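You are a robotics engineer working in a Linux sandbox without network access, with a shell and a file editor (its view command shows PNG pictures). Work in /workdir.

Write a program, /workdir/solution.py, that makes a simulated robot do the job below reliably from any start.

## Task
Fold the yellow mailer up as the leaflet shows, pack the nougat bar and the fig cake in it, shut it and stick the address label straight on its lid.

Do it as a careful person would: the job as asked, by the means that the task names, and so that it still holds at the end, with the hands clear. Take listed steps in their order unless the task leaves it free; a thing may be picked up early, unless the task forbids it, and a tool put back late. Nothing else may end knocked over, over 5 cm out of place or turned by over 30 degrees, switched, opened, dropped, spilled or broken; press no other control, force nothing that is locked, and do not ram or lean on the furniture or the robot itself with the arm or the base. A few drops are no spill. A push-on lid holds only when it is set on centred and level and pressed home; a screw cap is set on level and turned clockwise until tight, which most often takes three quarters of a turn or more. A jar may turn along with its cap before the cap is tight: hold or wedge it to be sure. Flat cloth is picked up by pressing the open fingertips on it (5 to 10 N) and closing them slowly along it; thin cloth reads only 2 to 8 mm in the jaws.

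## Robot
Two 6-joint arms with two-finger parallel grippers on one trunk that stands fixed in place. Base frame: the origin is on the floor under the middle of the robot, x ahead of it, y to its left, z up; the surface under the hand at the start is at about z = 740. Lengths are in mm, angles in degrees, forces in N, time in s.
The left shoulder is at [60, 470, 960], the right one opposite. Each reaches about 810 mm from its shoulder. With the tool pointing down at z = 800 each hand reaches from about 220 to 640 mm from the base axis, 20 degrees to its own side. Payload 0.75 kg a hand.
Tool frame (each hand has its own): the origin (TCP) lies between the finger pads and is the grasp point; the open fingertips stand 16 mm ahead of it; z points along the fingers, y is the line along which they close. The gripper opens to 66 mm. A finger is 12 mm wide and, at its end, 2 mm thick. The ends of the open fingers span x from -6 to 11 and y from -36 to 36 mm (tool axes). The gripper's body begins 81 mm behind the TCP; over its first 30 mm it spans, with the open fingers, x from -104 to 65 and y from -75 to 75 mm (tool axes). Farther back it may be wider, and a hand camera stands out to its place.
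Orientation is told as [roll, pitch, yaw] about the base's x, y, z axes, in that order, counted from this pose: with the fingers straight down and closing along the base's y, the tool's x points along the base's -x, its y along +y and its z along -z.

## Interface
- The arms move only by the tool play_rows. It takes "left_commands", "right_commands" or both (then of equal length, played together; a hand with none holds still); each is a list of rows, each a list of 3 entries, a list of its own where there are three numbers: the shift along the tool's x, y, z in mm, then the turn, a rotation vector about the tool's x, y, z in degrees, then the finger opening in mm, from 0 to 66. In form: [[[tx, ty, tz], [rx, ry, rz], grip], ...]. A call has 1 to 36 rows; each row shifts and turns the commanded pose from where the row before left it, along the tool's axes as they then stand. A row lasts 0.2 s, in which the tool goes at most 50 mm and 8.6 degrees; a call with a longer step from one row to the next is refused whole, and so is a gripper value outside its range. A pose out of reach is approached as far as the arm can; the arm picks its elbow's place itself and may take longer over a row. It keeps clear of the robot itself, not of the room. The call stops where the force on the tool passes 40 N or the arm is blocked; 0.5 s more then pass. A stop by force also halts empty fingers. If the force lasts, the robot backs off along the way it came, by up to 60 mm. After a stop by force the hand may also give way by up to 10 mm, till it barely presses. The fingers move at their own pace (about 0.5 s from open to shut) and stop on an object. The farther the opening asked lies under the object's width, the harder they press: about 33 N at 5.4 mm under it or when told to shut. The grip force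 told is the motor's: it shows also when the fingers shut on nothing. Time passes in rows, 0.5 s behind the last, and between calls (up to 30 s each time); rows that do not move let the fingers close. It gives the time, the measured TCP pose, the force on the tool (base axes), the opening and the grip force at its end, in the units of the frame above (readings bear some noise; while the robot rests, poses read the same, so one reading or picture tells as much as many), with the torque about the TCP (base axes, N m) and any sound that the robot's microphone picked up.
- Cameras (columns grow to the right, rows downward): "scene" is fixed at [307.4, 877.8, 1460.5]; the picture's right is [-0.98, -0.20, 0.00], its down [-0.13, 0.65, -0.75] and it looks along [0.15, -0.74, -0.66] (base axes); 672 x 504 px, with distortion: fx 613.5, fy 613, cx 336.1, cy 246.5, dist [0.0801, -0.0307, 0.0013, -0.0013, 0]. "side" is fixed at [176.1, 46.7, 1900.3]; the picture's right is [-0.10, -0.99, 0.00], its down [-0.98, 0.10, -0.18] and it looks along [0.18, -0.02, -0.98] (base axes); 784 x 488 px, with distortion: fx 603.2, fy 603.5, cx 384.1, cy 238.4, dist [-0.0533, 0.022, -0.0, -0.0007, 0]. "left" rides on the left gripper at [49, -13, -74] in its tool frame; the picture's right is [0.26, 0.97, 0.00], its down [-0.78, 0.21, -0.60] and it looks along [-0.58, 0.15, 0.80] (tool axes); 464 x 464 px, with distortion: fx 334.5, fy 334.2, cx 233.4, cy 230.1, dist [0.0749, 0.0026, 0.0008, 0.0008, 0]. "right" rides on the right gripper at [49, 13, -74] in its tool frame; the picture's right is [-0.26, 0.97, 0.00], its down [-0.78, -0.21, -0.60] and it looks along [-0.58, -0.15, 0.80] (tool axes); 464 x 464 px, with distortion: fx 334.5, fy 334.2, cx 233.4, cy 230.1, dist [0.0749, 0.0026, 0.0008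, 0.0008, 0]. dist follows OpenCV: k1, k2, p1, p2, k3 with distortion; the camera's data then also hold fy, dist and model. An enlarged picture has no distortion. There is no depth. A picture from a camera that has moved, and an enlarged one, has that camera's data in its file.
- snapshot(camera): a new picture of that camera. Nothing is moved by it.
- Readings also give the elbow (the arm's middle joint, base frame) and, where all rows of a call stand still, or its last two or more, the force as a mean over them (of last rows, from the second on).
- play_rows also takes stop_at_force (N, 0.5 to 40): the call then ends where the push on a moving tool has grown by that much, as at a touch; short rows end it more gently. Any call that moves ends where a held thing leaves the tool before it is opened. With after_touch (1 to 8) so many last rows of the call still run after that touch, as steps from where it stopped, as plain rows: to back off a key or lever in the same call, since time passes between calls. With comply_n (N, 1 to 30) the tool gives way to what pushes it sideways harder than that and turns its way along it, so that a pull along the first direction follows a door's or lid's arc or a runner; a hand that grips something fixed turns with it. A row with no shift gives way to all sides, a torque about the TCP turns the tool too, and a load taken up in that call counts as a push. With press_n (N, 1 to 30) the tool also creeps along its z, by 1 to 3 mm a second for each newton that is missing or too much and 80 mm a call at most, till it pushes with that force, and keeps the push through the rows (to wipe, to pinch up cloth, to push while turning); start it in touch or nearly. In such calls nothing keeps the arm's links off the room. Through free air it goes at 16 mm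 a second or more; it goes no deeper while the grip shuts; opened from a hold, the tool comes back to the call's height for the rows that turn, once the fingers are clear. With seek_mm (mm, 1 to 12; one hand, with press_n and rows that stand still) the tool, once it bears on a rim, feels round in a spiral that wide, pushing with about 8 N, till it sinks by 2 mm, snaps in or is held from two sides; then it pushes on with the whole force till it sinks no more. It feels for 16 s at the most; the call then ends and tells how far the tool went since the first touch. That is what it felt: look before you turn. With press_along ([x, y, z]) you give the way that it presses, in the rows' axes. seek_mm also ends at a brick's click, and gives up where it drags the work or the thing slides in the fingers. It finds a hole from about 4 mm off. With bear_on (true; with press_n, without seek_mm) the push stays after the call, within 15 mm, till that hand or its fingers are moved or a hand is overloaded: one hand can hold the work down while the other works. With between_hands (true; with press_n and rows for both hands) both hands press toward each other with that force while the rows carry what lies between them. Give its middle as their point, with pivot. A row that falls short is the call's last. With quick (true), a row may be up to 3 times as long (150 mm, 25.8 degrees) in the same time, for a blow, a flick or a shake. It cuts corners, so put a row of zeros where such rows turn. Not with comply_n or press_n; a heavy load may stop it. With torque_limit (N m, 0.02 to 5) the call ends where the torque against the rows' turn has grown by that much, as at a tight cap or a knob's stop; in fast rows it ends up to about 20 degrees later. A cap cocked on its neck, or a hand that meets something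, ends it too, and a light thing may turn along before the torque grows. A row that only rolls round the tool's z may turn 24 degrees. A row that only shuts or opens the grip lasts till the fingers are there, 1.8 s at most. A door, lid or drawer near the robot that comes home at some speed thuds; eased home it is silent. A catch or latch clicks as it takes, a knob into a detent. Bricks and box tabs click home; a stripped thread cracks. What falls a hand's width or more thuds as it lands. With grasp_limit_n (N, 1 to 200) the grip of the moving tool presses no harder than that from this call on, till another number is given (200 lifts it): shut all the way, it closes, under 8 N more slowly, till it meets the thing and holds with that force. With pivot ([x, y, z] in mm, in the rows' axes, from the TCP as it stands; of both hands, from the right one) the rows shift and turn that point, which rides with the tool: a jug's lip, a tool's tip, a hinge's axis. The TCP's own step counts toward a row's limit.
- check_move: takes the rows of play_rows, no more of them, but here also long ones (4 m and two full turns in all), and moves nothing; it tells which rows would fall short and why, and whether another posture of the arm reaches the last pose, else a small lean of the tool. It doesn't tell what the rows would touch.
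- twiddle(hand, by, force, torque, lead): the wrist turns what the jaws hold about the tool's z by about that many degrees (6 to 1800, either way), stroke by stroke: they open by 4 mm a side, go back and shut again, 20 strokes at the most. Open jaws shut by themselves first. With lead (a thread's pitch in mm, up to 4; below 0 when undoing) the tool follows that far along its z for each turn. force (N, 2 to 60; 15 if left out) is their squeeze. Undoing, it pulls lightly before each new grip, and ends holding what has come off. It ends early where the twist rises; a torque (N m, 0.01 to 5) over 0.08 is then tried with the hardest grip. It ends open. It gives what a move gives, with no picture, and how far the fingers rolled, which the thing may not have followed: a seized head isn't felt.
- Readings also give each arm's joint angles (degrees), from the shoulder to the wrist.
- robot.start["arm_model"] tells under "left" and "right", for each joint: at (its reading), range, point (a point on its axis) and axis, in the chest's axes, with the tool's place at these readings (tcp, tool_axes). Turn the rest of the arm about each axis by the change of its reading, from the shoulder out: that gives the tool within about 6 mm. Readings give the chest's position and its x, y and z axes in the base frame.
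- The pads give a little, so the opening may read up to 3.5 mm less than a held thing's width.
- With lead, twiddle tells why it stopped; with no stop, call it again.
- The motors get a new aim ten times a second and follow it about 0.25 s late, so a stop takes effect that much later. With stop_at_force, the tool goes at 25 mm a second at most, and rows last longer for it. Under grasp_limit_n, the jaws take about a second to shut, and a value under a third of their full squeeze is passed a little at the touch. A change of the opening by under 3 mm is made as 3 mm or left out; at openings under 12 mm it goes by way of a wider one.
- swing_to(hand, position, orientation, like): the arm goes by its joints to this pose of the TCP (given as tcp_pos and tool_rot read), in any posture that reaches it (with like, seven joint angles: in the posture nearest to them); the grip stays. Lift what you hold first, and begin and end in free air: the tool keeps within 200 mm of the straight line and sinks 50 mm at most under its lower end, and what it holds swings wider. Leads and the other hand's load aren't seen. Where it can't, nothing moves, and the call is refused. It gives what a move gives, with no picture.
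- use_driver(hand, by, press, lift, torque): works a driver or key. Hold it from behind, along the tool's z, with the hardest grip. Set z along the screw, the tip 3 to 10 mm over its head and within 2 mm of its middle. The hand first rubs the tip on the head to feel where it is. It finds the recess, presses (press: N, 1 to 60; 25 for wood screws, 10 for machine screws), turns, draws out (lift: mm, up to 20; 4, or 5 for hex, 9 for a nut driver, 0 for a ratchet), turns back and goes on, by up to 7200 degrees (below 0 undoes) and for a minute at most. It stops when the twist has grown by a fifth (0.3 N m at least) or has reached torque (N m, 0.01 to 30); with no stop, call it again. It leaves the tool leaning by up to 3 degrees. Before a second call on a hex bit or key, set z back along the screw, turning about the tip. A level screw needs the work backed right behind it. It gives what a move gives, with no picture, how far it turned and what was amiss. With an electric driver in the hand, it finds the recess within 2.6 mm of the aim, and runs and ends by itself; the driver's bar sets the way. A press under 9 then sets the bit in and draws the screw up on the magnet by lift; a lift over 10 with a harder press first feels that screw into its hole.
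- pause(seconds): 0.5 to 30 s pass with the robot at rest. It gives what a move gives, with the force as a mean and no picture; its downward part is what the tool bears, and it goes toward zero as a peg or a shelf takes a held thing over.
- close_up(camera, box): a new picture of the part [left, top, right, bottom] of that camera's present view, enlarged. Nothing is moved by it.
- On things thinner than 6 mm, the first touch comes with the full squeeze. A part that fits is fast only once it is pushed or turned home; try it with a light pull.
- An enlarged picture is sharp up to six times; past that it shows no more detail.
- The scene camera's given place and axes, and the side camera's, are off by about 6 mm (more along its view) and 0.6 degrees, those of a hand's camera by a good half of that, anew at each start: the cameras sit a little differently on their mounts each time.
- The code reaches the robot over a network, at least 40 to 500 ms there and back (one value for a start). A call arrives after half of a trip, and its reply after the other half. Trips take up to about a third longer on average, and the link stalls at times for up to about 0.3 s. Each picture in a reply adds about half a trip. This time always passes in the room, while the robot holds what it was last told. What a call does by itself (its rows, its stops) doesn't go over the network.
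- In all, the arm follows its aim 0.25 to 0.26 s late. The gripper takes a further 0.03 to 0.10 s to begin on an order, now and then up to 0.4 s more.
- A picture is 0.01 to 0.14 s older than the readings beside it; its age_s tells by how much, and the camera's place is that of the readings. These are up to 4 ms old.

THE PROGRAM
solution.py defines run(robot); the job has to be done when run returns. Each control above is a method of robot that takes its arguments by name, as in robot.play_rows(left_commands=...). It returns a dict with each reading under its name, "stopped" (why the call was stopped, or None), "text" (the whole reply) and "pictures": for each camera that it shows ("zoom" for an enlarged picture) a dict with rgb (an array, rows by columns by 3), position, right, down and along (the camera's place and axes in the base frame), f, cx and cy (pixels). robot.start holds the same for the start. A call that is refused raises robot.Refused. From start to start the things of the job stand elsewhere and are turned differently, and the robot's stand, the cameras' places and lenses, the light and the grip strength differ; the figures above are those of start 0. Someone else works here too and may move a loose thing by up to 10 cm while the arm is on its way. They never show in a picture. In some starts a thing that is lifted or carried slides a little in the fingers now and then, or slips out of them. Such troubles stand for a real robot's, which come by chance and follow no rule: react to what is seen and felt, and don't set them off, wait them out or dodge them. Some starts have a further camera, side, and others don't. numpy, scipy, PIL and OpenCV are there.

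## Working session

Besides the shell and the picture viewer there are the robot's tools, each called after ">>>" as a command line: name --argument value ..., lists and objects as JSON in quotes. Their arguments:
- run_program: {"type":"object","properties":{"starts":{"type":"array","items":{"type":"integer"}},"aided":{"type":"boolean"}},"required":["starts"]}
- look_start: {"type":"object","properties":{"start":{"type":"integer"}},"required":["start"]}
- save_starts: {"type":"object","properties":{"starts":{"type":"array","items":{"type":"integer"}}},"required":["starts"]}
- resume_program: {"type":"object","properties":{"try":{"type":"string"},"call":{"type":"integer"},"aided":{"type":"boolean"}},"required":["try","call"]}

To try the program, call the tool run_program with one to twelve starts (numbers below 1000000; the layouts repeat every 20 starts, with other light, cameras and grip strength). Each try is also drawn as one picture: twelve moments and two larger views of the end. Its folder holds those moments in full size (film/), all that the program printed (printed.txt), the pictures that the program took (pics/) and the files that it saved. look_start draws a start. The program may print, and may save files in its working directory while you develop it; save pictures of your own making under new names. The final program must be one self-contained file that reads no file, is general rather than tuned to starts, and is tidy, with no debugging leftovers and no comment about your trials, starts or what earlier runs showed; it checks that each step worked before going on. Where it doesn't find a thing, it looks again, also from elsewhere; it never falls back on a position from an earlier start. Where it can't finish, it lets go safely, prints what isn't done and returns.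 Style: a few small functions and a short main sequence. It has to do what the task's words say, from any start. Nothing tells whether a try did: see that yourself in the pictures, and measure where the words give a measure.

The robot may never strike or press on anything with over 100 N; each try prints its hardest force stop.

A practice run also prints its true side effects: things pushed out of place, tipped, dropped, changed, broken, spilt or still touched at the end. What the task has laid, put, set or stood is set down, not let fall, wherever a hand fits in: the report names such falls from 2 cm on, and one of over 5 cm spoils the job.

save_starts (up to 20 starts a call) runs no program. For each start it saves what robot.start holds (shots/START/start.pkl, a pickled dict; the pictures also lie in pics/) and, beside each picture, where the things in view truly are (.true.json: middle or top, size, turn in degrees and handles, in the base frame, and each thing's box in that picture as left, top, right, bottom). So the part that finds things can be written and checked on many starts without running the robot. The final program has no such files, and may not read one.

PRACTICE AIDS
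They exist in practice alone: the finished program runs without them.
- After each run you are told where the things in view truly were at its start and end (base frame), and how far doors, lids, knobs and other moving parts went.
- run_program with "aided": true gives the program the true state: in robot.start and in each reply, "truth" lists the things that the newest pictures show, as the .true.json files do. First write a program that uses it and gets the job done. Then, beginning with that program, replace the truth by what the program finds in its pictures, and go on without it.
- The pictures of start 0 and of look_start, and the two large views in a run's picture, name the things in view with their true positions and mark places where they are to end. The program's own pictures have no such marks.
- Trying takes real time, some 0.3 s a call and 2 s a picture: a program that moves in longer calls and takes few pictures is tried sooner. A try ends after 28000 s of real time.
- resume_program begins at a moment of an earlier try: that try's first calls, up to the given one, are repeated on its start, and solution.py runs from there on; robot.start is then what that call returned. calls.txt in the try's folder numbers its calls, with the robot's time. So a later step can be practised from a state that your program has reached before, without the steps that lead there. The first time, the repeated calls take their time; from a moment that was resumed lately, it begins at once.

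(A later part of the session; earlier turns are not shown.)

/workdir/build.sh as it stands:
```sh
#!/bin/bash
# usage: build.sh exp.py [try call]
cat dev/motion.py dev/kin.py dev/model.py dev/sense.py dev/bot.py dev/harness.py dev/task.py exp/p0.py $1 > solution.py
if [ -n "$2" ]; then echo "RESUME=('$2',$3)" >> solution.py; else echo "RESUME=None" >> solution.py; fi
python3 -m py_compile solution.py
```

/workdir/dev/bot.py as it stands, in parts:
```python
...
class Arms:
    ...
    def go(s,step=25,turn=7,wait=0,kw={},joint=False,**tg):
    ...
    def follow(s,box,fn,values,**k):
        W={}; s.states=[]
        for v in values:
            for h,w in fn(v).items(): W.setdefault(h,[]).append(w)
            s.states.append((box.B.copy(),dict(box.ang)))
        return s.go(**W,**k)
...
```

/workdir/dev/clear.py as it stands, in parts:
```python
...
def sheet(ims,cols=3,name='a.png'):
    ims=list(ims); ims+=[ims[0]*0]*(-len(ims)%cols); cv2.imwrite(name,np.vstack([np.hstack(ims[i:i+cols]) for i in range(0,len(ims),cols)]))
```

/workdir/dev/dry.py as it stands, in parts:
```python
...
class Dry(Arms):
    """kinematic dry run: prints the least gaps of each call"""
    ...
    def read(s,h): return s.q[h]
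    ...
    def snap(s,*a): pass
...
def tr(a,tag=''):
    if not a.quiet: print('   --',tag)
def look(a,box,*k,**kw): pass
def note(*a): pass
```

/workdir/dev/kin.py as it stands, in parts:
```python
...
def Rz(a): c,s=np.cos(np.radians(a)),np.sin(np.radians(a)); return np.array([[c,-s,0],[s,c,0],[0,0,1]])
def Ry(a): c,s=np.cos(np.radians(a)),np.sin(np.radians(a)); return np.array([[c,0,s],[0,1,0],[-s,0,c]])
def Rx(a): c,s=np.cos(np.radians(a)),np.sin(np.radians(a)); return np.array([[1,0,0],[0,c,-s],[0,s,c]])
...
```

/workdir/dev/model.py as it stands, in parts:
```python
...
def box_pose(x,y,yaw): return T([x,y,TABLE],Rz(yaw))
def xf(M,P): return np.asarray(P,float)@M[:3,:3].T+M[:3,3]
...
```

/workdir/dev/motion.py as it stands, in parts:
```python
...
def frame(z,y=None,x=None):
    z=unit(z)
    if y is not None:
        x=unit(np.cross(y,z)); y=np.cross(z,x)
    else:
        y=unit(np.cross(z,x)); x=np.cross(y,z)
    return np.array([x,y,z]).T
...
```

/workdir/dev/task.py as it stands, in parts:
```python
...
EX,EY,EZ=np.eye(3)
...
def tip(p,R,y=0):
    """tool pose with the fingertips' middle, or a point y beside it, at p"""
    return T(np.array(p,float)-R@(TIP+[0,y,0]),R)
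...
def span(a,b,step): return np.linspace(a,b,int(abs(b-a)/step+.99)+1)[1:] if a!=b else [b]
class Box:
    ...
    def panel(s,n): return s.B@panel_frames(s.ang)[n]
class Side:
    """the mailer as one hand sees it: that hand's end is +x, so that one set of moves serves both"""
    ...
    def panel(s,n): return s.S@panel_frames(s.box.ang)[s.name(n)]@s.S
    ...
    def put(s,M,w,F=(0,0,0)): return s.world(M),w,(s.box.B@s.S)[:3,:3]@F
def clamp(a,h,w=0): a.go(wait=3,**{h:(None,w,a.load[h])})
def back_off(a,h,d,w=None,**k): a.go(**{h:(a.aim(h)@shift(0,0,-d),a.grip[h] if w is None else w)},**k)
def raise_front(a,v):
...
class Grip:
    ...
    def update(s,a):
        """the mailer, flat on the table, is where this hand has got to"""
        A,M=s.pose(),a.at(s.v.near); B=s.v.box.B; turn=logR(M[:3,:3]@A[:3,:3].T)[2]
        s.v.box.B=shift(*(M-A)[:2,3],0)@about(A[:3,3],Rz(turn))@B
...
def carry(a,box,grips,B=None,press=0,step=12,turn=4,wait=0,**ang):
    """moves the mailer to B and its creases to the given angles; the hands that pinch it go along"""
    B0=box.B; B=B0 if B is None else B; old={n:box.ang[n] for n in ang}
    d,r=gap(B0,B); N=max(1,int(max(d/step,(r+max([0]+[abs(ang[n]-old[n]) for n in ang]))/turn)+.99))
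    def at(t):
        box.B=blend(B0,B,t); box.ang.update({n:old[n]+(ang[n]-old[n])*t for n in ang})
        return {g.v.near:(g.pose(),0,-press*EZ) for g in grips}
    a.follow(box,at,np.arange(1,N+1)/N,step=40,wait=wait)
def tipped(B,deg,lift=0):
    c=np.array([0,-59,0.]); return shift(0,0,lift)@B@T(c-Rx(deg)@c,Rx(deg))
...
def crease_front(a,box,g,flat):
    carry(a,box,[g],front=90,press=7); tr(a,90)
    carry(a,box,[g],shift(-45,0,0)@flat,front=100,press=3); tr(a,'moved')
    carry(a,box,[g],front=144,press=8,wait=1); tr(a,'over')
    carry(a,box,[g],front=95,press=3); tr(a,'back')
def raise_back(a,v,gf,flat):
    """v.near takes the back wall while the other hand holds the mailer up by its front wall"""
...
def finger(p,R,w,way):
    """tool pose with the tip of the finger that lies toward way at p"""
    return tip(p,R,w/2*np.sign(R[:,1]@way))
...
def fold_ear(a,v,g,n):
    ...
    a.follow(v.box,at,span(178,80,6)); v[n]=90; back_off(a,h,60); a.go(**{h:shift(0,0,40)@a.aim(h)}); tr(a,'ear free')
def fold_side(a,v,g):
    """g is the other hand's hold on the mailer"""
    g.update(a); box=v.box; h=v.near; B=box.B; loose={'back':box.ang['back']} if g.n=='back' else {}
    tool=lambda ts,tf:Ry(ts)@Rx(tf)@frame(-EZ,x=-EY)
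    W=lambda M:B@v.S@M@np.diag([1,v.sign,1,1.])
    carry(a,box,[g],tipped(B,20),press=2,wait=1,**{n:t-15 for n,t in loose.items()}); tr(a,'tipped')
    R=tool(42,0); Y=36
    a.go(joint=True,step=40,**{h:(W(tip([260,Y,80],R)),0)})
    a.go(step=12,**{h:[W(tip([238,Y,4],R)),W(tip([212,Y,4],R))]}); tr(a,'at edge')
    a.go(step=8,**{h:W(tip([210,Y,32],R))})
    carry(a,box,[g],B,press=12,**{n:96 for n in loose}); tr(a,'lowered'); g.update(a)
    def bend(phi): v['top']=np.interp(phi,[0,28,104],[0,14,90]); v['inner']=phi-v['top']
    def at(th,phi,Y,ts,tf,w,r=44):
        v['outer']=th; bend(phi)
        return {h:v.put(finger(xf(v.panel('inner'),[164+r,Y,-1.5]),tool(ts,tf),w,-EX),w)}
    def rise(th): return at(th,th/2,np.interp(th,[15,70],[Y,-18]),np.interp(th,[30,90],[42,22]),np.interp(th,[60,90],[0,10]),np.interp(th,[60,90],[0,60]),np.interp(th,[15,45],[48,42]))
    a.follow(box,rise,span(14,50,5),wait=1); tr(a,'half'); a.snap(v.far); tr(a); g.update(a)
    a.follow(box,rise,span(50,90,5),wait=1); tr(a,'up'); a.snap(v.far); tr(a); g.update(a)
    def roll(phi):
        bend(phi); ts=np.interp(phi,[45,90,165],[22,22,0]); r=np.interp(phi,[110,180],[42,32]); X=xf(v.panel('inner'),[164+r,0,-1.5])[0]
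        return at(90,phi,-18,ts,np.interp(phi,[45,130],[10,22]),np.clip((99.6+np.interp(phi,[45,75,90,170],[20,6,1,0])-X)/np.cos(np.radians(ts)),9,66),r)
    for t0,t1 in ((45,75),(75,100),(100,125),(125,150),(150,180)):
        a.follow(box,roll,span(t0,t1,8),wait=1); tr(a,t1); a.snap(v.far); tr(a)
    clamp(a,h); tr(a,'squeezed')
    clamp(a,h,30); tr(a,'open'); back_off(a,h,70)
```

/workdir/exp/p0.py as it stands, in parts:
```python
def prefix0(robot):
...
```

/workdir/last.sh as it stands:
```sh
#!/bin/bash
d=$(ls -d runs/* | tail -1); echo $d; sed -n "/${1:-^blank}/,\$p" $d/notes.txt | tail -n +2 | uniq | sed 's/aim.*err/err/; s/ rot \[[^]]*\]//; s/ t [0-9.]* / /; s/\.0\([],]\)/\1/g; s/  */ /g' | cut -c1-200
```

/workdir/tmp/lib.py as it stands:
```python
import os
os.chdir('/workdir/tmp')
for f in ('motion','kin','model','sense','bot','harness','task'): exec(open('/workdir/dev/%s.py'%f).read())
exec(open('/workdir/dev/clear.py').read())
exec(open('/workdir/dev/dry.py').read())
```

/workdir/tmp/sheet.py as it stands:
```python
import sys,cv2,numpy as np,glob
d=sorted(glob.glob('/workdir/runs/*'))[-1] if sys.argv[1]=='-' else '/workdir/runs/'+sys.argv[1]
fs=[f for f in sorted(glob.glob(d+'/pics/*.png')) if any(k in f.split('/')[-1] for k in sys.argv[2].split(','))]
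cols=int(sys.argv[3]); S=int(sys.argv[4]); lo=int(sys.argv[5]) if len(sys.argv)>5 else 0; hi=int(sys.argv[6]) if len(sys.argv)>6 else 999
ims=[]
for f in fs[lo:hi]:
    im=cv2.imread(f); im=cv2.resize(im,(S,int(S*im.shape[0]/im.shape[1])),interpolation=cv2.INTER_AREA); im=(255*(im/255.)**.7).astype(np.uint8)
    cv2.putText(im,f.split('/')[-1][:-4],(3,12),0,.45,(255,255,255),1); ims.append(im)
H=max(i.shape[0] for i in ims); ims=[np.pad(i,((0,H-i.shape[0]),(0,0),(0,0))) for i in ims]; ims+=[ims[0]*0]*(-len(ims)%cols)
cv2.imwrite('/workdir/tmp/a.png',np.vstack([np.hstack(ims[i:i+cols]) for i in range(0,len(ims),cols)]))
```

View /workdir/tmp/a.png

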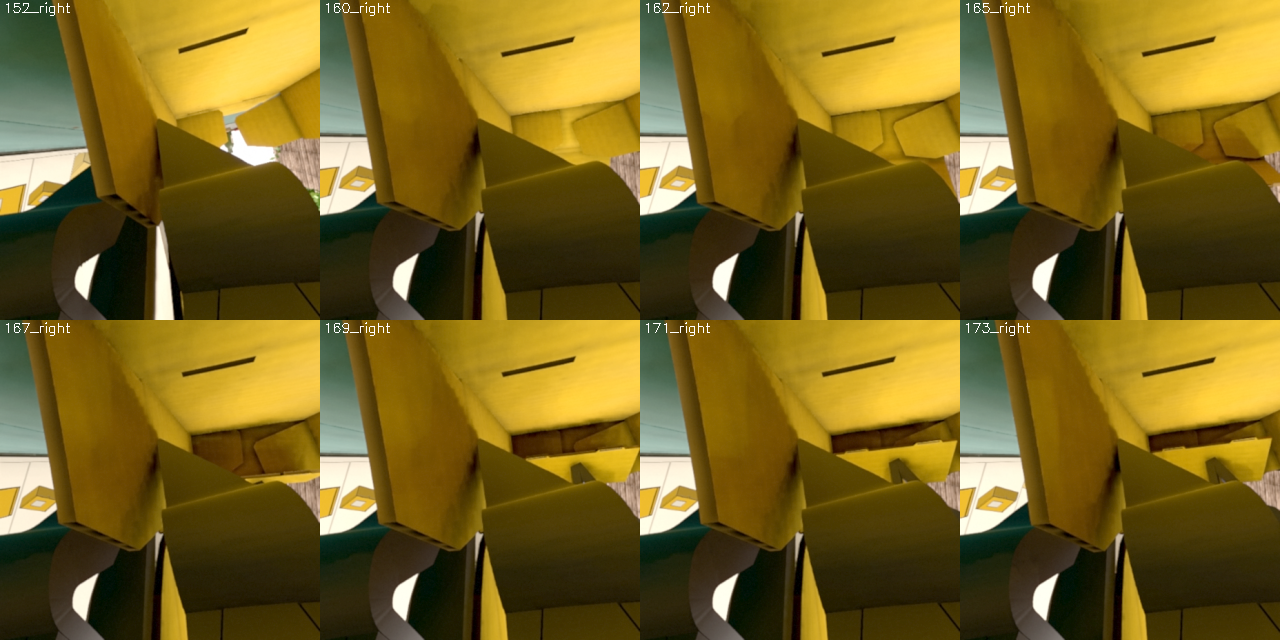

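```bash
cd /workdir && cat > tmp/t3.py <<'E'
import pickle,sys,numpy as np
for run in ('034','035'):
    st,tape=pickle.load(open('/workdir/runs/%s_start11/tape.pkl'%run,'rb'))
    for i,(n,k,r) in enumerate(tape):
        if i<114 or n!='play_rows': continue
        t={x['name'][14:]:x for x in r['truth'] if 'now' in x}
        print(run,i+1,' '.join('%s %s %.1f'%(k[5:],t[k]['centre'],t[k]['now']) for k in ('left front ear','left back ear','left wall top','left inner wall') if k in t), r['left_gripper_force'])
E
python3 tmp/t3.py | sed 's/\.0\([],]\)/\1/g'; python3 - <<'E'
import cv2,numpy as np
ims=[cv2.resize(cv2.imread('/workdir/runs/035_start11/pics/%d_right.png'%k)[110:260,260:464],None,fx=3,fy=3,interpolation=cv2.INTER_CUBIC) for k in (162,167,169,173)]
im=np.vstack([np.hstack(ims[:2]),np.hstack(ims[2:])]); cv2.imwrite('/workdir/tmp/a.png',(255*(im/255.)**.6).astype(np.uint8))
E
```

```text
034 115 back ear [474, 125, 772] 89.8 wall top [437, 189, 753] 9.3 inner wall [437, 218, 767] 8.7 25.1
034 116 back ear [465, 124, 772] 89.8 wall top [427, 163, 790] 12.8 inner wall [426, 173, 821] 9.6 25.0
034 118 front ear [384, 116, 778] 93.4 back ear [465, 124, 772] 91.6 wall top [430, 123, 804] 24.0 inner wall [432, 104, 830] 13.8 0.1
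034 120 front ear [384, 113, 778] 100.0 back ear [466, 123, 772] 93.6 wall top [430, 121, 803] 53.0 inner wall [433, 92, 816] 13.5 0.7
034 122 front ear [384, 114, 778] 98.6 back ear [466, 120, 772] 100.6 wall top [430, 121, 803] 42.8 inner wall [433, 90, 802] 52.6 0.1
034 124 front ear [384, 115, 778] 96.0 back ear [468, 116, 772] 110.2 wall top [430, 122, 804] 27.3 inner wall [433, 93, 795] 84.9 0.0
034 126 front ear [384, 116, 778] 93.2 back ear [467, 118, 772] 104.6 wall top [430, 123, 804] 15.8 inner wall [432, 97, 792] 103.3 29.4
034 128 front ear [384, 118, 778] 89.4 back ear [466, 125, 772] 89.9 wall top [430, 125, 804] 14.8 inner wall [432, 99, 792] 106.0 27.2
034 130 front ear [385, 119, 778] 89.4 back ear [466, 125, 772] 89.8 wall top [431, 125, 804] 13.8 inner wall [433, 99, 792] 107.3 26.0
034 131 front ear [386, 119, 777] 89.3 back ear [466, 125, 772] 89.8 wall top [431, 126, 804] 15.2 inner wall [433, 100, 792] 106.8 15.0
034 132 front ear [381, 127, 777] 86.6 back ear [461, 132, 771] 89.8 wall top [423, 167, 793] 25.2 inner wall [425, 144, 813] 65.5 0.0
035 115 front ear [399, 133, 779] 71.6 back ear [477, 124, 803] 89.3 wall top [449, 190, 759] -0.0 inner wall [450, 222, 759] 0.0 25.0
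035 116 wall top [449, 190, 760] -0.0 inner wall [449, 222, 760] 0.0 25.0
035 117 wall top [450, 188, 760] -0.2 inner wall [450, 221, 759] -0.1 25.3
035 118 back ear [481, 122, 804] 89.3 wall top [451, 187, 768] 5.7 inner wall [449, 218, 777] 5.1 24.2
035 119 back ear [478, 123, 769] 89.3 wall top [444, 187, 752] 11.8 inner wall [444, 215, 769] 11.2 25.4
035 120 front ear [396, 125, 776] 74.5 back ear [471, 123, 769] 89.3 wall top [437, 162, 791] 10.3 inner wall [436, 172, 822] 9.4 25.1
035 122 front ear [397, 118, 776] 89.1 back ear [472, 123, 769] 89.5 wall top [440, 124, 804] 18.0 inner wall [441, 105, 829] 23.9 0.4
035 124 front ear [397, 118, 776] 89.5 back ear [472, 123, 769] 89.5 wall top [440, 124, 804] 19.4 inner wall [441, 95, 814] 56.4 0.2
035 126 front ear [397, 118, 776] 90.7 back ear [472, 123, 769] 89.6 wall top [440, 123, 804] 18.9 inner wall [442, 94, 800] 84.7 0.1
035 128 front ear [397, 119, 776] 89.3 back ear [472, 123, 769] 89.5 wall top [440, 124, 804] 18.1 inner wall [441, 100, 790] 108.9 0.5
035 130 front ear [398, 119, 776] 89.4 back ear [472, 124, 769] 89.6 wall top [440, 124, 804] 20.8 inner wall [441, 102, 787] 113.9 28.3
035 132 front ear [399, 124, 776] 89.4 back ear [473, 128, 769] 89.5 wall top [441, 128, 804] 24.1 inner wall [442, 107, 785] 113.6 28.2
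035 134 front ear [400, 125, 776] 89.4 back ear [474, 128, 769] 89.5 wall top [441, 129, 804] 25.8 inner wall [442, 109, 784] 114.5 26.9
035 135 front ear [401, 125, 775] 89.4 back ear [474, 128, 769] 89.5 wall top [441, 129, 804] 26.4 inner wall [442, 109, 785] 112.8 8.8
035 136 front ear [400, 129, 776] 82.4 back ear [473, 129, 769] 89.4 wall top [440, 153, 800] 14.0 inner wall [441, 126, 813] 79.4 0.1
```

View /workdir/tmp/a.png

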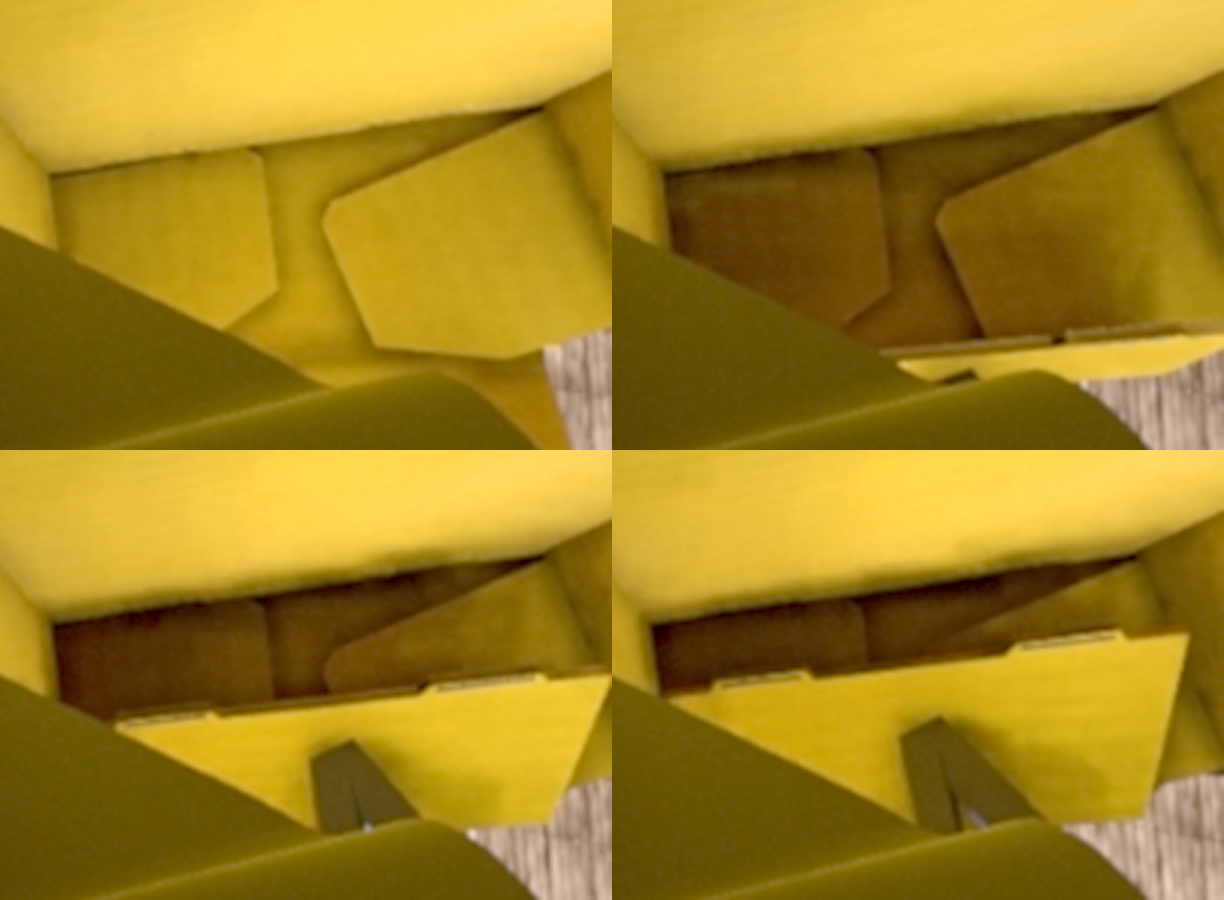

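```bash
cd /workdir
python3 - <<'P'
s=open('dev/task.py').read()
i=s.index("def fold_side")
s=s[:i]+'''def fold_side(a,v,g):
    """g is the other hand's hold on the mailer"""
    g.update(a); box=v.box; h=v.near; B=box.B; loose=['back'] if g.n=='back' else []
    tool=lambda ts,tf:Ry(ts)@Rx(tf)@frame(-EZ,x=-EY)
    W=lambda M:B@v.S@M@np.diag([1,v.sign,1,1.])
    carry(a,box,[g],tipped(B,20),press=2,wait=1,**{n:76 for n in loose}); tr(a,'tipped')
    R=tool(42,0); Y=36
    a.go(joint=True,step=40,**{h:(W(tip([260,Y,80],R)),0)})
    a.go(step=12,**{h:[W(tip([238,Y,4],R)),W(tip([212,Y,4],R))]}); tr(a,'at edge')
    a.go(step=8,**{h:W(tip([210,Y,32],R))})
    carry(a,box,[g],B,press=12,**{n:93.5 for n in loose}); tr(a,'lowered'); g.update(a)
    def bend(phi): v['top']=np.interp(phi,[0,28,80,120,180],[0,14,55,60,90]); v['inner']=phi-v['top']
    def at(th,phi,Y,ts,tf,w,r):
        v['outer']=th; bend(phi)
        return {h:v.put(finger(xf(v.panel('inner'),[164+r,Y,-1.5]),tool(ts,tf),w,-EX),w)}
    def rise(th): return at(th,th/2,np.interp(th,[15,70],[Y,-14]),np.interp(th,[30,90],[42,38]),np.interp(th,[60,90],[0,10]),np.interp(th,[60,90],[0,60]),np.interp(th,[15,45,90],[48,42,36]))
    a.follow(box,rise,span(14,50,5),wait=1); tr(a,'half'); g.update(a)
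    a.follow(box,rise,span(50,90,5),wait=1); tr(a,'up'); a.snap(v.far); g.update(a)
    def roll(phi):
        bend(phi); ts=min(38,(180-phi)/2); r=35; X=xf(v.panel('inner'),[164+r,0,-1.5])[0]
        return at(90,phi,-14,ts,np.interp(phi,[45,130],[10,18]),np.clip((99.6+np.interp(phi,[45,75,90,130,170],[20,8,5,3,0])-X)/np.cos(np.radians(ts)),9,66),r)
    for t0,t1 in ((45,75),(75,100),(100,120),(120,140),(140,160),(160,180)):
        a.follow(box,roll,span(t0,t1,7),wait=1); tr(a,t1); note(a.r[h+'_gripper_force']); a.snap(v.far)
    clamp(a,h); tr(a,'squeezed')
    a.go(wait=2,**{h:(None,0,-12*EZ)}); tr(a,'pressed')
    clamp(a,h,30); tr(a,'open'); back_off(a,h,70)
'''
open('dev/task.py','w').write(s)
P
cat > exp/e17.py <<'E'
def main(robot):
    a,box,L,R=prefix0(robot); flat=box_pose(390,30,-90)
    g=raise_front(a,L); crease_front(a,box,g,flat)
    gb=raise_back(a,R,g,flat); a.snap('scene'); a.snap('side'); tr(a,'walls')
    fold_ear(a,L,gb,'fear'); a.snap('scene'); look(a,Box(box.B)); tr(a,'fear')
    fold_ear(a,L,gb,'bear'); a.snap('scene'); look(a,Box(box.B)); tr(a,'ears')
    fold_side(a,L,gb); a.snap('scene'); a.snap('right'); tr(a,'side')
E
cat > tmp/t.py <<'E'
exec(open('/workdir/tmp/lib.py').read())
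box=Box(box_pose(425,30,-90)); a=Dry(box); L=Side(box,-1); R=Side(box,1); a.quiet=True; flat=box_pose(390,30,-90)
g=raise_front(a,L);  crease_front(a,box,g,flat);  gb=raise_back(a,R,g,flat); box.ang['front']=74
fold_ear(a,L,gb,'fear'); fold_ear(a,L,gb,'bear'); a.quiet=False; fold_side(a,L,gb)
E
python3 tmp/t.py | grep '^#'
```

```text
#49 n10 R[ 30  47  82  78  45 -120] z31 FEEDER 22 R:back/finger+1:-1 R:lid/finger+1:5 R:bearR/finger+1:-1 R:wingR/finger+1:-1
#50 n15 L[ 5 33 99 52 57 -29] z78 
#51 n10 L[ 11 44 97 60 49 -34] z2 L:innerL/finger-1:-1
#52 n4 L[ 11 40 97 58 51 -31] z9 L:innerL/finger-1:-1
#53 n11 R[ 29  54  76  78  47 -120] z26 FEEDER 17 R:back/finger+1:-1 R:lid/finger+1:5 R:bearR/finger+1:-1 R:wingR/finger+1:-1
#54 n8 L[ 20 30 101 55 48 -18] z41 L:innerL/finger+1:-1 L:innerL/finger-1:-1
#55 n8 L[ 32 29 107 63 28 -18] z55 L:innerL/finger-1:0
#56 n5 L[ 34 31 107 72 23 -25] z37 L:innerL/finger-1:0
#57 n4 L[ 35 33 108 83 20 -35] z22 L:outerL/finger+1:3 L:innerL/finger-1:0
#58 n3 L[ 39 33 106 52 14 -5] z20 L:outerL/finger+1:2 L:innerL/finger-1:0 L:fearL/finger+1:6
#59 n3 L[ 42 34 102  6 18 40] z22 L:outerL/finger+1:2 L:innerL/finger-1:0 L:fearL/finger+1:5
#60 n3 L[ 45 36 96 -12 29 56] z23 L:outerL/finger+1:0 L:innerL/finger-1:1 L:fearL/finger+1:4 L:wingL/dummy:3 L:lid/dummy:4
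#61 n3 L[ 47 39 90 -20 41 62] z23 L:lid/dummy:-1 L:tuck/dummy:-1 L:outerL/finger+1:0 L:topL/finger+1:1 L:innerL/finger-1:1 L:fearL/finger+1:3 L:wingL/dummy:-1
#62 n1 L[ 47 39 90 -20 41 62] z23 L:lid/dummy:-1 L:tuck/dummy:-1 L:outerL/finger+1:-1 L:topL/finger+1:-1 L:innerL/finger-1:-1 L:fearL/finger+1:-1 L:wingL/dummy:-1
#63 n2 L[ 47 39 90 -20 41 62] z23 L:lid/dummy:-1 L:tuck/dummy:-1 L:outerL/finger+1:-1 L:topL/finger+1:-1 L:innerL/finger-1:-1 L:fearL/finger+1:-1 L:wingL/dummy:-1
#64 n1 L[ 47 39 90 -20 41 62] z23 L:lid/dummy:-1 L:tuck/dummy:-1 L:wingL/dummy:-1
#65 n3 L[ 49 29 92 -18 48 61] z45 L:tuck/dummy:-1
```

```bash
cd /workdir && sed -i 's/return at(90,phi,-14,ts,np.interp(phi,\[45,130\],\[10,18\])/return at(90,phi,-16,ts,np.interp(phi,[45,100,130,165],[8,10,16,24])/; s/\[Y,-14\]),np.interp(th,\[30,90\],\[42,38\]),np.interp(th,\[60,90\],\[0,10\])/[Y,-16]),np.interp(th,[30,90],[42,38]),np.interp(th,[60,90],[0,8])/' dev/task.py && python3 tmp/t.py | grep '^#' | tail -10 | cut -c1-170; ./build.sh exp/e17.py 034_start11 110
```

```text
#56 n5 L[ 33 32 105 65 28 -19] z37 L:innerL/finger-1:0
#57 n4 L[ 34 34 105 70 26 -24] z22 L:outerL/finger+1:4 L:innerL/finger-1:0
#58 n3 L[ 38 33 105 49 18 -2] z20 L:outerL/finger+1:3 L:innerL/finger-1:1 L:fearL/finger+1:6
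#59 n3 L[ 42 33 102  6 18 41] z22 L:outerL/finger+1:2 L:innerL/finger-1:1 L:fearL/finger+1:5
#60 n3 L[ 47 35 100 -24 25 69] z22 L:outerL/finger+1:0 L:innerL/finger-1:1 L:fearL/finger+1:4
#61 n3 L[ 50 37 94 -31 36 73] z23 L:outerL/finger+1:0 L:topL/finger+1:1 L:innerL/finger-1:1 L:fearL/finger+1:3
#62 n1 L[ 50 37 94 -31 36 73] z23 L:outerL/finger+1:-1 L:topL/finger+1:-1 L:innerL/finger-1:-1 L:fearL/finger+1:-1
#63 n2 L[ 50 37 94 -31 36 73] z23 L:outerL/finger+1:-1 L:topL/finger+1:-1 L:innerL/finger-1:-1 L:fearL/finger+1:-1
#64 n1 L[ 50 37 94 -31 36 73] z23 
#65 n3 L[ 52 27 98 -28 43 71] z44 
```

>>> resume_program --try "034_start11" --call 110 --aided true

```text
start 11: the program ran to its end; ended at 282 s after 26 calls; force stops 0; side effects: sweets box back is still touched; picture: runs/036_start11/film.png
truly, at the start (base frame, mm): yellow mailer middle [333.0, -6.0, 741.0], turned -96.0 degrees; nougat bar middle [501.0, 412.0, 748.0], turned 69.0 degrees; yellow mailer inside top [337.0, -7.0, 743.0], turned -96.0 degrees; fig cake middle [291.0, 330.0, 749.0], turned 147.0 degrees; address label middle [477.0, -396.0, 816.0], turned -68.0 degrees; yellow mailer left inner wall middle [353.0, 186.0, 741.0], turned to 0.0 degrees (shut 90.0, open 0.0); yellow mailer left wall top middle [349.0, 154.0, 741.0], turned to 0.0 degrees (shut 90.0, open 0.0); yellow mailer left outer wall middle [346.0, 121.0, 741.0], turned to -0.0 degrees (shut 90.0, open 0.0); yellow mailer left back ear middle [432.0, 105.0, 741.0], turned to 0.0 degrees (shut 90.0, open 0.0); yellow mailer right outer wall middle [319.0, -134.0, 741.0], turned to -0.0 degrees (shut 90.0, open 0.0); yellow mailer right wall top middle [316.0, -166.0, 741.0], turned to 0.0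 degrees (shut 90.0, open 0.0); yellow mailer right back ear middle [407.0, -136.0, 741.0], turned to 0.0 degrees (shut 90.0, open 0.0); yellow mailer left front ear middle [258.0, 123.0, 741.0], turned to -0.0 degrees (shut 90.0, open 0.0); yellow mailer right inner wall middle [313.0, -198.0, 741.0], turned to 0.0 degrees (shut 90.0, open 0.0); yellow mailer right front ear middle [233.0, -118.0, 741.0], turned to -0.0 degrees (shut 90.0, open 0.0); yellow mailer back wall middle [421.0, -16.0, 741.0], turned to -0.0 degrees (shut 90.0, open 0.0)
truly, at the end (base frame, mm): yellow mailer middle [434.0, 37.0, 742.0], turned -86.0 degrees; nougat bar middle [501.0, 412.0, 748.0], turned 69.0 degrees; yellow mailer inside top [438.0, 37.0, 743.0], turned -86.0 degrees; fig cake middle [291.0, 330.0, 749.0], turned 147.0 degrees; address label middle [477.0, -396.0, 816.0], turned -68.0 degrees; yellow mailer right back ear middle [500.0, -80.0, 770.0], turned to 0.1 degrees (shut 90.0, open 0.0); yellow mailer left inner wall middle [428.0, 140.0, 812.0], turned to 68.5 degrees (shut 90.0, open 0.0); yellow mailer left wall top middle [426.0, 166.0, 796.0], turned to 25.8 degrees (shut 90.0, open 0.0); yellow mailer left front ear middle [383.0, 131.0, 777.0], turned to 85.8 degrees (shut 90.0, open 0.0); yellow mailer right outer wall middle [442.0, -91.0, 742.0], turned to 0.3 degrees (shut 90.0, open 0.0); yellow mailer right lid wing middle [497.0, -68.0, 859.0], turned to 0.9 degrees (shut 90.0, open 0.0); yellow mailer left outer wall middle [427.0, 150.0, 767.0], turned to 59.3 degrees (shut 90.0, open 0.0); yellow mailer left lid wing middle [484.0, 149.0, 859.0], turned to -0.6 degrees (shut 90.0, open 0.0); yellow mailer back wall middle [492.0, 41.0, 771.0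], turned to 91.4 degrees (shut 90.0, open 0.0); yellow mailer right wall top middle [444.0, -123.0, 742.0], turned to 0.0 degrees (shut 90.0, open 0.0); yellow mailer left back ear middle [460.0, 134.0, 769.0], turned to 89.8 degrees (shut 90.0, open 0.0)
truly, parts that move: yellow mailer left inner wall turns from 90 (shut) to 0 (open) degrees: 0 at the start, 0 to 107.7 on the way, 68.5 at the end; yellow mailer left wall top turns from 90 (shut) to 0 (open) degrees: 0 at the start, -0.1 to 53.1 on the way, 25.8 at the end; yellow mailer left outer wall turns from 90 (shut) to 0 (open) degrees: -0 at the start, -0 to 90.6 on the way, 59.3 at the end; yellow mailer left back ear turns from 90 (shut) to 0 (open) degrees: 0 at the start, 0 to 169.4 on the way, 89.8 at the end; yellow mailer right outer wall turns from 90 (shut) to 0 (open) degrees: -0 at the start, -0 to 0.7 on the way, 0.3 at the end; yellow mailer right wall top turns from 90 (shut) to 0 (open) degrees: 0 at the start, 0 to 0 on the way, 0 at the end; yellow mailer right back ear turns from 90 (shut) to 0 (open) degrees: 0 at the start, 0 to 0.1 on the way, 0.1 at the end; yellow mailer left front ear turns from 90 (shut) to 0 (open) degrees: -0 at the start, -1.2 to 167.9 on the way, 85.8 at the end
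```

```bash
cd /workdir && ./last.sh '^ears'
```

```text
runs/036_start11
 l # 110 err [ 0.4 -0.6 -0.3] F [ 9.1 -3.1 -6.9] w 0.0
tipped # 111 ([442, 34, 759], -90, 17) back=79 wingR=1 bearL=90 
 r # 111 err [-0.6 0.2 -5.7] F [12.3 5.8 -6.5] w 2.0
at edge # 113 ([444, 32, 760], -90, 17) back=78 wingR=1 bearL=90 
 l # 113 err [ 4.3 3. -1.7] F [-8.4 7.1 5. ] w 0.0
lowered # 115 ([443, 31, 742], -89, 0) back=91 wingR=1 outerL=10 topL=10 innerL=9 bearL=90 
 r # 115 err [-1.5 -1.3 -0.7] F [-14. -12.2 22.9] w 2.0
half # 116 ([440, 29, 742], -87, 0) back=91 wingR=1 outerL=52 topL=10 innerL=9 bearL=90 fearL=88 
 l # 116 err [ 3. 0.9 -0.5] F [11.9 -1.8 -5.3] w 0.0
up # 117 ([440, 30, 741], -87, 0) back=91 wingR=1 outerL=90 topL=24 innerL=14 bearL=90 fearL=93 
 l # 117 err [ 3.3 -0.1 1.8] F [ 2.8 -0.2 6.8] w 60.2
75 # 119 ([440, 30, 742], -87, 0) back=91 wingR=1 outerL=90 topL=53 innerL=16 bearL=90 fearL=100 
 l # 119 err [ 3.4 -0. 1. ] F [-6.5 8.4 6.8] w 59.8
0.1
100 # 121 ([441, 30, 741], -87, 0) back=91 wingR=1 outerL=91 topL=44 innerL=51 bearL=95 fearL=98 
 l # 121 err [ 5. -1.2 3. ] F [-2.7 4.4 8.8] w 60.2
0.0
120 # 123 ([441, 30, 741], -87, 0) back=91 wingR=1 outerL=90 topL=32 innerL=76 bearL=91 fearL=94 
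 l # 123 err [ 5.3 -3.9 7.8] F [-0.5 0.9 -0.8] w 49.3
1.3
140 # 125 ([441, 30, 741], -87, 0) back=91 wingR=1 outerL=90 topL=21 innerL=96 bearL=94 fearL=92 
 l # 125 err [ 5.6 -5.7 14.8] F [-9.2 8.7 12.9] w 37.7
4.5
160 # 127 ([441, 30, 741], -87, 0) back=91 wingR=1 outerL=91 topL=16 innerL=104 bearL=96 fearL=92 
 l # 127 err [ 5.9 -9.3 21.3] F [-15.3 15.6 22.4] w 33.7
31.4
180 # 129 ([441, 30, 741], -87, 0) back=91 wingR=1 outerL=91 topL=15 innerL=105 bearL=97 fearL=92 
 l # 129 err [ 6.1 -14.7 26. ] F [-14.9 11.7 24.3] w 32.6
28.5
squeezed # 131 ([441, 30, 741], -87, 0) back=91 wingR=1 outerL=91 topL=14 innerL=107 bearL=97 fearL=91 
 l # 131 err [ 6.3 -14.6 25.8] F [-13.2 10.4 24.8] w 32.3
pressed # 132 ([442, 30, 741], -87, 0) back=91 wingR=1 outerL=90 topL=14 innerL=108 bearL=91 fearL=91 
 l # 132 err [ 6.5 -14.2 25.9] F [-9. 3.9 37. ] w 32.3
open # 133 ([442, 30, 741], -87, 0) back=91 wingR=1 outerL=90 topL=18 innerL=104 bearL=92 fearL=92 
 l # 133 err [ 6.5 -14.2 25.7] F [-8.8 4.6 35.1] w 32.6
side # 136 ([434, 37, 742], -86, 0) back=91 wingR=1 outerL=59 topL=26 innerL=68 bearL=90 fearL=86 
 l # 136 err [ 0.5 -1.2 -0.6] F [ 7. -8.4 -4.1] w 30.3
```

```bash
cd /workdir
python3 - <<'P'
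s=open('dev/task.py').read()
i=s.index("    def bend(phi): v['top']")
s=s[:i]+'''    def at(k):
        th,phi,r,Y,ts,tf,yaw,w=k; v['outer']=th; v['top']=np.interp(phi,[0,28,95,180],[0,14,78,90]); v['inner']=phi-v['top']
        return {h:v.put(tip(xf(v.panel('inner'),[164+r,Y,-1.5]),tool(ts,tf)@Rz(yaw),w/2),w)}
    def at(k):
        th,phi,r,Y,ts,tf,yaw,w=k; v['outer']=th; v['top']=np.interp(phi,[0,28,95,180],[0,14,78,90]); v['inner']=phi-v['top']
        return {h:v.put(tip(xf(v.panel('inner'),[164+r,Y,-1.5]),Ry(ts)@Rx(tf)@Rz(-yaw)@tool(0,0),w/2),w)}
    def move(tag,*keys):
        a.follow(box,at,between(keys,[5,6,4,6,6,6,7,6]),wait=1); tr(a,tag); note(a.r[h+'_gripper_force']); a.snap(v.far); return keys[-1]
    k=move('half',(14,7,48,Y,42,0,0,0),(50,25,42,4,42,0,0,0)); g.update(a)
    k=move('up',k,(75,35,38,-28,22,0,20,0),(90,50,35,-28,5,0,80,0)); g.update(a)
    k=move('over',k,(90,55,35,-28,0,0,80,66),(90,62,35,-28,0,36,80,66)); v['front']=90
    k=move('upright',k,(90,78,35,-28,0,38,80,40))
    k=move('flat',k,(90,105,35,-28,0,28,80,36))
    k=move('locked',k,(90,130,35,-28,0,20,80,33))
    k=move('swung',k,(90,130,35,-28,0,15,80,66),(90,130,35,-28,8,12,40,66),(90,130,35,-28,18,14,0,66))
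    k=move('rolled',k,(90,135,35,-28,18,14,0,38),(90,160,35,-28,10,18,0,22))
    k=move('home',k,(90,180,35,-28,0,18,0,9))
    clamp(a,h); tr(a,'squeezed')
    a.go(wait=2,**{h:(None,0,-12*EZ)}); tr(a,'pressed')
    clamp(a,h,30); tr(a,'open'); back_off(a,h,70)
def between(keys,steps):
    keys=np.array(keys,float); out=[]
    for A,B in zip(keys,keys[1:]):
        n=max(1,int(np.max(np.abs(B-A)/steps)+.99)); out+=[A+(B-A)*j/n for j in range(1,n+1)]
    return out
'''
a=s.index("    def at(k):\n        th,phi,r,Y"); b=s.index("    def at(k):\n        th,phi,r,Y",a+10)
s=s[:a]+s[b:]
open('dev/task.py','w').write(s)
P
python3 tmp/t.py | tail -24 | cut -c1-220
```

```text
   -- half
#55 n15 L[ 44 38 75  4 64 122] z90 L:innerL/finger-1:-1 L:tuck/rail:-1 L:innerL/finger+1:-1
   -- up
#56 n17 L!![ 60 32 102 -53 40 180] z44 j5min 40 j2max 37 L:tuck/rail:-1 L:innerL/finger+1:-1 L:innerL/finger-1:-1
   -- over
#57 n5 L!![ 60 34 99 -56 40 182] z44 j5min 40 j2max 34 L:innerL/finger-1:-1 L:front/finger+1:-1
   -- upright
#58 n5 L!![ 56 36 94 -37 40 163] z37 j5min 40 j2max 36 L:front/finger+1:-1 L:innerL/finger-1:0
   -- flat
#59 n5 L[ 53 37 91 -24 42 150] z28 L:front/finger+1:-1 L:innerL/finger-1:-1
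   -- locked
#60 n18 L[ 42 33 102  9 23 36] z18 L:front/finger+1:2 L:innerL/finger-1:-1
   -- swung
#61 n10 L[ 46 35 99 -13 28 59] z19 L:innerL/finger-1:0 L:outerL/finger+1:-1 L:wingL/dummy:5 L:fearL/finger+1:2 L:front/finger-1:1
   -- rolled
#62 n4 L[ 49 37 92 -21 40 64] z23 L:front/finger-1:-1 L:outerL/finger+1:-1 L:topL/finger+1:-1 L:innerL/finger-1:1 L:fearL/finger+1:1 L:tuck/dummy:4
   -- home
#63 n1 L[ 49 37 92 -21 40 64] z23 L:front/finger+1:-1 L:tuck/dummy:4 L:outerL/finger+1:-1 L:topL/finger+1:-1 L:innerL/finger-1:-1 L:fearL/finger+1:-1
   -- squeezed
#64 n2 L[ 49 37 92 -21 40 64] z23 L:front/finger+1:-1 L:tuck/dummy:4 L:outerL/finger+1:-1 L:topL/finger+1:-1 L:innerL/finger-1:-1 L:fearL/finger+1:-1
   -- pressed
#65 n1 L[ 49 37 92 -21 40 64] z23 L:front/finger-1:-1 L:tuck/dummy:4
   -- open
#66 n3 L[ 51 28 94 -19 48 63] z45 L:front/finger-1:5
```

```bash
cd /workdir && python3 - <<'P'
s=open('dev/task.py').read()
i=s.index("    k=move('up'"); j=s.index("    clamp(a,h); tr(a,'squeezed')")
s=s[:i]+'''    k=move('up',k,(75,35,38,-31,24,5,20,0),(90,50,35,-31,10,10,72,0)); g.update(a)
    k=move('over',k,(90,55,35,-31,8,10,72,66),(90,62,35,-31,10,34,74,66)); v['front']=90
    k=move('upright',k,(90,78,35,-31,10,36,74,36))
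    k=move('flat',k,(90,105,35,-31,8,28,74,32))
    k=move('locked',k,(90,130,35,-31,4,20,74,30))
    k=move('swung',k,(90,130,35,-31,4,15,74,66),(90,130,35,-28,8,12,40,66),(90,130,35,-24,18,14,0,66))
    k=move('rolled',k,(90,135,35,-22,18,14,0,38),(90,160,35,-20,10,18,0,22))
    k=move('home',k,(90,180,35,-18,0,21,0,9))
'''+s[j:]
open('dev/task.py','w').write(s)
P
python3 tmp/t.py | tail -24 | grep '^#' | cut -c1-190;  ./build.sh exp/e17.py 036_start11 116
```

```text
#55 n14 L[ 45 31 89  0 46 118] z89 L:innerL/finger-1:-1 L:innerL/finger+1:-1
#56 n15 L!![ 57 28 108 -57 28 182] z44 j5min 28 j2max 31 L:innerL/finger+1:-1 L:innerL/finger-1:-1
#57 n5 L!![ 57 30 105 -60 29 184] z46 j5min 28 j2max 30 L:innerL/finger-1:-1 L:front/finger+1:-1
#58 n5 L!![ 54 33 101 -39 30 162] z38 j5min 29 j2max 33 L:front/finger+1:-1 L:innerL/finger-1:0
#59 n5 L[ 52 35 95 -23 37 144] z29 L:front/finger+1:-1 L:innerL/finger-1:-1
#60 n17 L[ 41 33 102 10 23 35] z18 L:front/finger+1:2 L:innerL/finger-1:-1
#61 n10 L[ 46 35 97 -13 29 57] z19 L:innerL/finger-1:0 L:outerL/finger+1:-1 L:fearL/finger+1:2 L:wingL/dummy:2 L:lid/dummy:3
#62 n4 L[ 49 38 92 -26 38 68] z23 L:lid/dummy:0 L:tuck/dummy:0 L:outerL/finger+1:-1 L:topL/finger+1:-1 L:innerL/finger-1:1 L:fearL/finger+1:1 L:wingL/dummy:2 L:front/finger-1:4
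#63 n1 L[ 49 38 92 -26 38 68] z23 L:front/finger+1:4 L:lid/dummy:4 L:tuck/dummy:2 L:outerL/finger+1:-1 L:topL/finger+1:-1 L:innerL/finger-1:-1 L:fearL/finger+1:-1 L:wingL/dummy:5
#64 n2 L[ 49 38 92 -26 38 68] z23 L:front/finger+1:4 L:lid/dummy:4 L:tuck/dummy:2 L:outerL/finger+1:-1 L:topL/finger+1:-1 L:innerL/finger-1:-1 L:fearL/finger+1:-1 L:wingL/dummy:5
#65 n1 L[ 49 38 92 -26 38 68] z23 L:front/finger-1:4 L:lid/dummy:4 L:tuck/dummy:2 L:wingL/dummy:5
#66 n3 L[ 51 28 95 -23 46 66] z45 
```

```bash
cd /workdir && python3 - <<'P'
s=open('dev/task.py').read()
i=s.index("    k=move('up'"); j=s.index("    clamp(a,h); tr(a,'squeezed')")
s=s[:i]+'''    k=move('up',k,(75,35,38,-31,24,8,-30,0),(90,50,35,-31,6,12,-102,0)); g.update(a)
    k=move('over',k,(90,55,35,-31,4,12,-102,66),(90,62,35,-31,4,34,-102,66)); v['front']=90
    k=move('upright',k,(90,78,35,-31,4,36,-102,36))
    k=move('flat',k,(90,105,35,-31,4,28,-102,32))
    k=move('locked',k,(90,130,35,-31,4,20,-102,30))
    k=move('swung',k,(90,130,35,-31,4,15,-102,66),(90,130,35,-29,8,12,-140,66),(90,130,35,-27,17,12,-180,66))
    k=move('rolled',k,(90,135,35,-25,17,12,-180,38),(90,160,35,-23,10,8,-180,22))
    k=move('home',k,(90,180,35,-22,0,5,-180,9))
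'''+s[j:]
s=s.replace("@Rz(-yaw)@tool(0,0),w/2),w)}","@Rz(-yaw)@tool(0,0),-w/2),w)}")
open('dev/task.py','w').write(s)
P
python3 tmp/t.py | tail -24 | grep '^#' | cut -c1-190;  ./build.sh exp/e17.py 036_start11 116
```

```text
#55 n25 L[ 48 32 86 -6 49 -50] z89 L:innerL/finger-1:-1 L:innerL/finger+1:-1
#56 n15 L[ 59 30 103 -51 36 -2] z45 L:innerL/finger-1:-1 L:innerL/finger+1:-1
#57 n5 L[ 59 33 101 -54 36  0] z46 L:innerL/finger+1:-1 L:front/finger-1:-1
#58 n5 L[ 56 34 97 -38 35 -16] z39 L:front/finger-1:-1 L:innerL/finger+1:0
#59 n5 L[ 53 36 94 -23 37 -32] z29 L:front/finger-1:-1 L:innerL/finger+1:-1
#60 n18 L[ 42  33 101  10  26 -145] z20 L:front/finger-1:3 L:innerL/finger+1:-1
#61 n10 L[ 43  37  91  3  39 -138] z21 L:innerL/finger+1:0 L:outerL/finger-1:-1 L:fearL/finger-1:2
#62 n4 L[ 45  42  82  -4  53 -133] z24 L:outerL/finger-1:-1 L:topL/finger-1:-1 L:innerL/finger+1:1 L:fearL/finger-1:1
#63 n1 L[ 45  42  82  -4  53 -133] z24 L:outerL/finger-1:-1 L:topL/finger+1:-1 L:innerL/finger+1:-1 L:fearL/finger-1:-1
#64 n2 L[ 45  42  82  -4  53 -133] z24 L:outerL/finger-1:-1 L:topL/finger+1:-1 L:innerL/finger+1:-1 L:fearL/finger-1:-1
#65 n1 L[ 45  42  82  -4  53 -133] z24 
#66 n3 L[ 45  34  81  -4  62 -133] z48 
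```

>>> resume_program --try "036_start11" --call 116 --aided true

```text
start 11: the program ran to its end; ended at 295 s after 23 calls; force stops 0; side effects: sweets box back is still touched; picture: runs/037_start11/film.png
truly, at the start (base frame, mm): yellow mailer middle [333.0, -6.0, 741.0], turned -96.0 degrees; nougat bar middle [501.0, 412.0, 748.0], turned 69.0 degrees; yellow mailer inside top [337.0, -7.0, 743.0], turned -96.0 degrees; fig cake middle [291.0, 330.0, 749.0], turned 147.0 degrees; address label middle [477.0, -396.0, 816.0], turned -68.0 degrees; yellow mailer left inner wall middle [353.0, 186.0, 741.0], turned to 0.0 degrees (shut 90.0, open 0.0); yellow mailer left wall top middle [349.0, 154.0, 741.0], turned to 0.0 degrees (shut 90.0, open 0.0); yellow mailer left outer wall middle [346.0, 121.0, 741.0], turned to -0.0 degrees (shut 90.0, open 0.0); yellow mailer left back ear middle [432.0, 105.0, 741.0], turned to 0.0 degrees (shut 90.0, open 0.0); yellow mailer right outer wall middle [319.0, -134.0, 741.0], turned to -0.0 degrees (shut 90.0, open 0.0); yellow mailer right wall top middle [316.0, -166.0, 741.0], turned to 0.0 degrees (shut 90.0, open 0.0); yellow mailer right back ear middle [407.0, -136.0, 741.0], turned to 0.0 degrees (shut 90.0, open 0.0); yellow mailer left front ear middle [258.0, 123.0, 741.0], turned to -0.0 degrees (shut 90.0, open 0.0); yellow mailer right inner wall middle [313.0, -198.0, 741.0], turned to 0.0 degrees (shut 90.0, open 0.0); yellow mailer right front ear middle [233.0, -118.0, 741.0], turned to -0.0 degrees (shut 90.0, open 0.0); yellow mailer back wall middle [421.0, -16.0, 741.0], turned to -0.0 degrees (shut 90.0, open 0.0)
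truly, at the end (base frame, mm): yellow mailer middle [446.0, 39.0, 742.0], turned -91.0 degrees; nougat bar middle [501.0, 412.0, 748.0], turned 69.0 degrees; yellow mailer inside top [450.0, 39.0, 743.0], turned -91.0 degrees; fig cake middle [291.0, 330.0, 749.0], turned 147.0 degrees; address label middle [477.0, -396.0, 816.0], turned -68.0 degrees; yellow mailer right back ear middle [502.0, -83.0, 770.0], turned to -1.0 degrees (shut 90.0, open 0.0); yellow mailer left inner wall middle [449.0, 181.0, 811.0], turned to 45.1 degrees (shut 90.0, open 0.0); yellow mailer right outer wall middle [443.0, -89.0, 742.0], turned to 0.1 degrees (shut 90.0, open 0.0); yellow mailer left front ear middle [393.0, 149.0, 777.0], turned to 58.2 degrees (shut 90.0, open 0.0); yellow mailer right lid wing middle [499.0, -71.0, 859.0], turned to 0.9 degrees (shut 90.0, open 0.0); yellow mailer left lid wing middle [504.0, 147.0, 859.0], turned to -1.3 degrees (shut 90.0, open 0.0); yellow mailer back wall middle [504.0, 38.0, 771.0], turned to 91.7 degrees (shut 90.0, open 0.0); yellow mailer left wall top middle [449.0, 186.0, 780.0], turned to 21.1 degrees (shut 90.0, open 0.0); yellow mailer right wall top middle [442.0, -122.0, 742.0], turned to 0.0 degrees (shut 90.0, open 0.0); yellow mailer left outer wall middle [449.0, 161.0, 760.0], turned to 37.5 degrees (shut 90.0, open 0.0); yellow mailer left back ear middle [480.0, 134.0, 769.0], turned to 89.6 degrees (shut 90.0, open 0.0)
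truly, parts that move: yellow mailer left inner wall turns from 90 (shut) to 0 (open) degrees: 0 at the start, 0 to 90.8 on the way, 45.1 at the end; yellow mailer left wall top turns from 90 (shut) to 0 (open) degrees: 0 at the start, -0.1 to 47.8 on the way, 21.1 at the end; yellow mailer left outer wall turns from 90 (shut) to 0 (open) degrees: -0 at the start, -0 to 91.3 on the way, 37.5 at the end; yellow mailer left back ear turns from 90 (shut) to 0 (open) degrees: 0 at the start, 0 to 116.8 on the way, 89.6 at the end; yellow mailer right outer wall turns from 90 (shut) to 0 (open) degrees: -0 at the start, -0 to 0.7 on the way, 0.1 at the end; yellow mailer right wall top turns from 90 (shut) to 0 (open) degrees: 0 at the start, 0 to 0 on the way, 0 at the end; yellow mailer right back ear turns from 90 (shut) to 0 (open) degrees: 0 at the start, -3.7 to 0.1 on the way, -1 at the end; yellow mailer left front ear turns from 90 (shut) to 0 (open) degrees: -0 at the start, -0 to 98.7 on the way, 58.2 at the end
```

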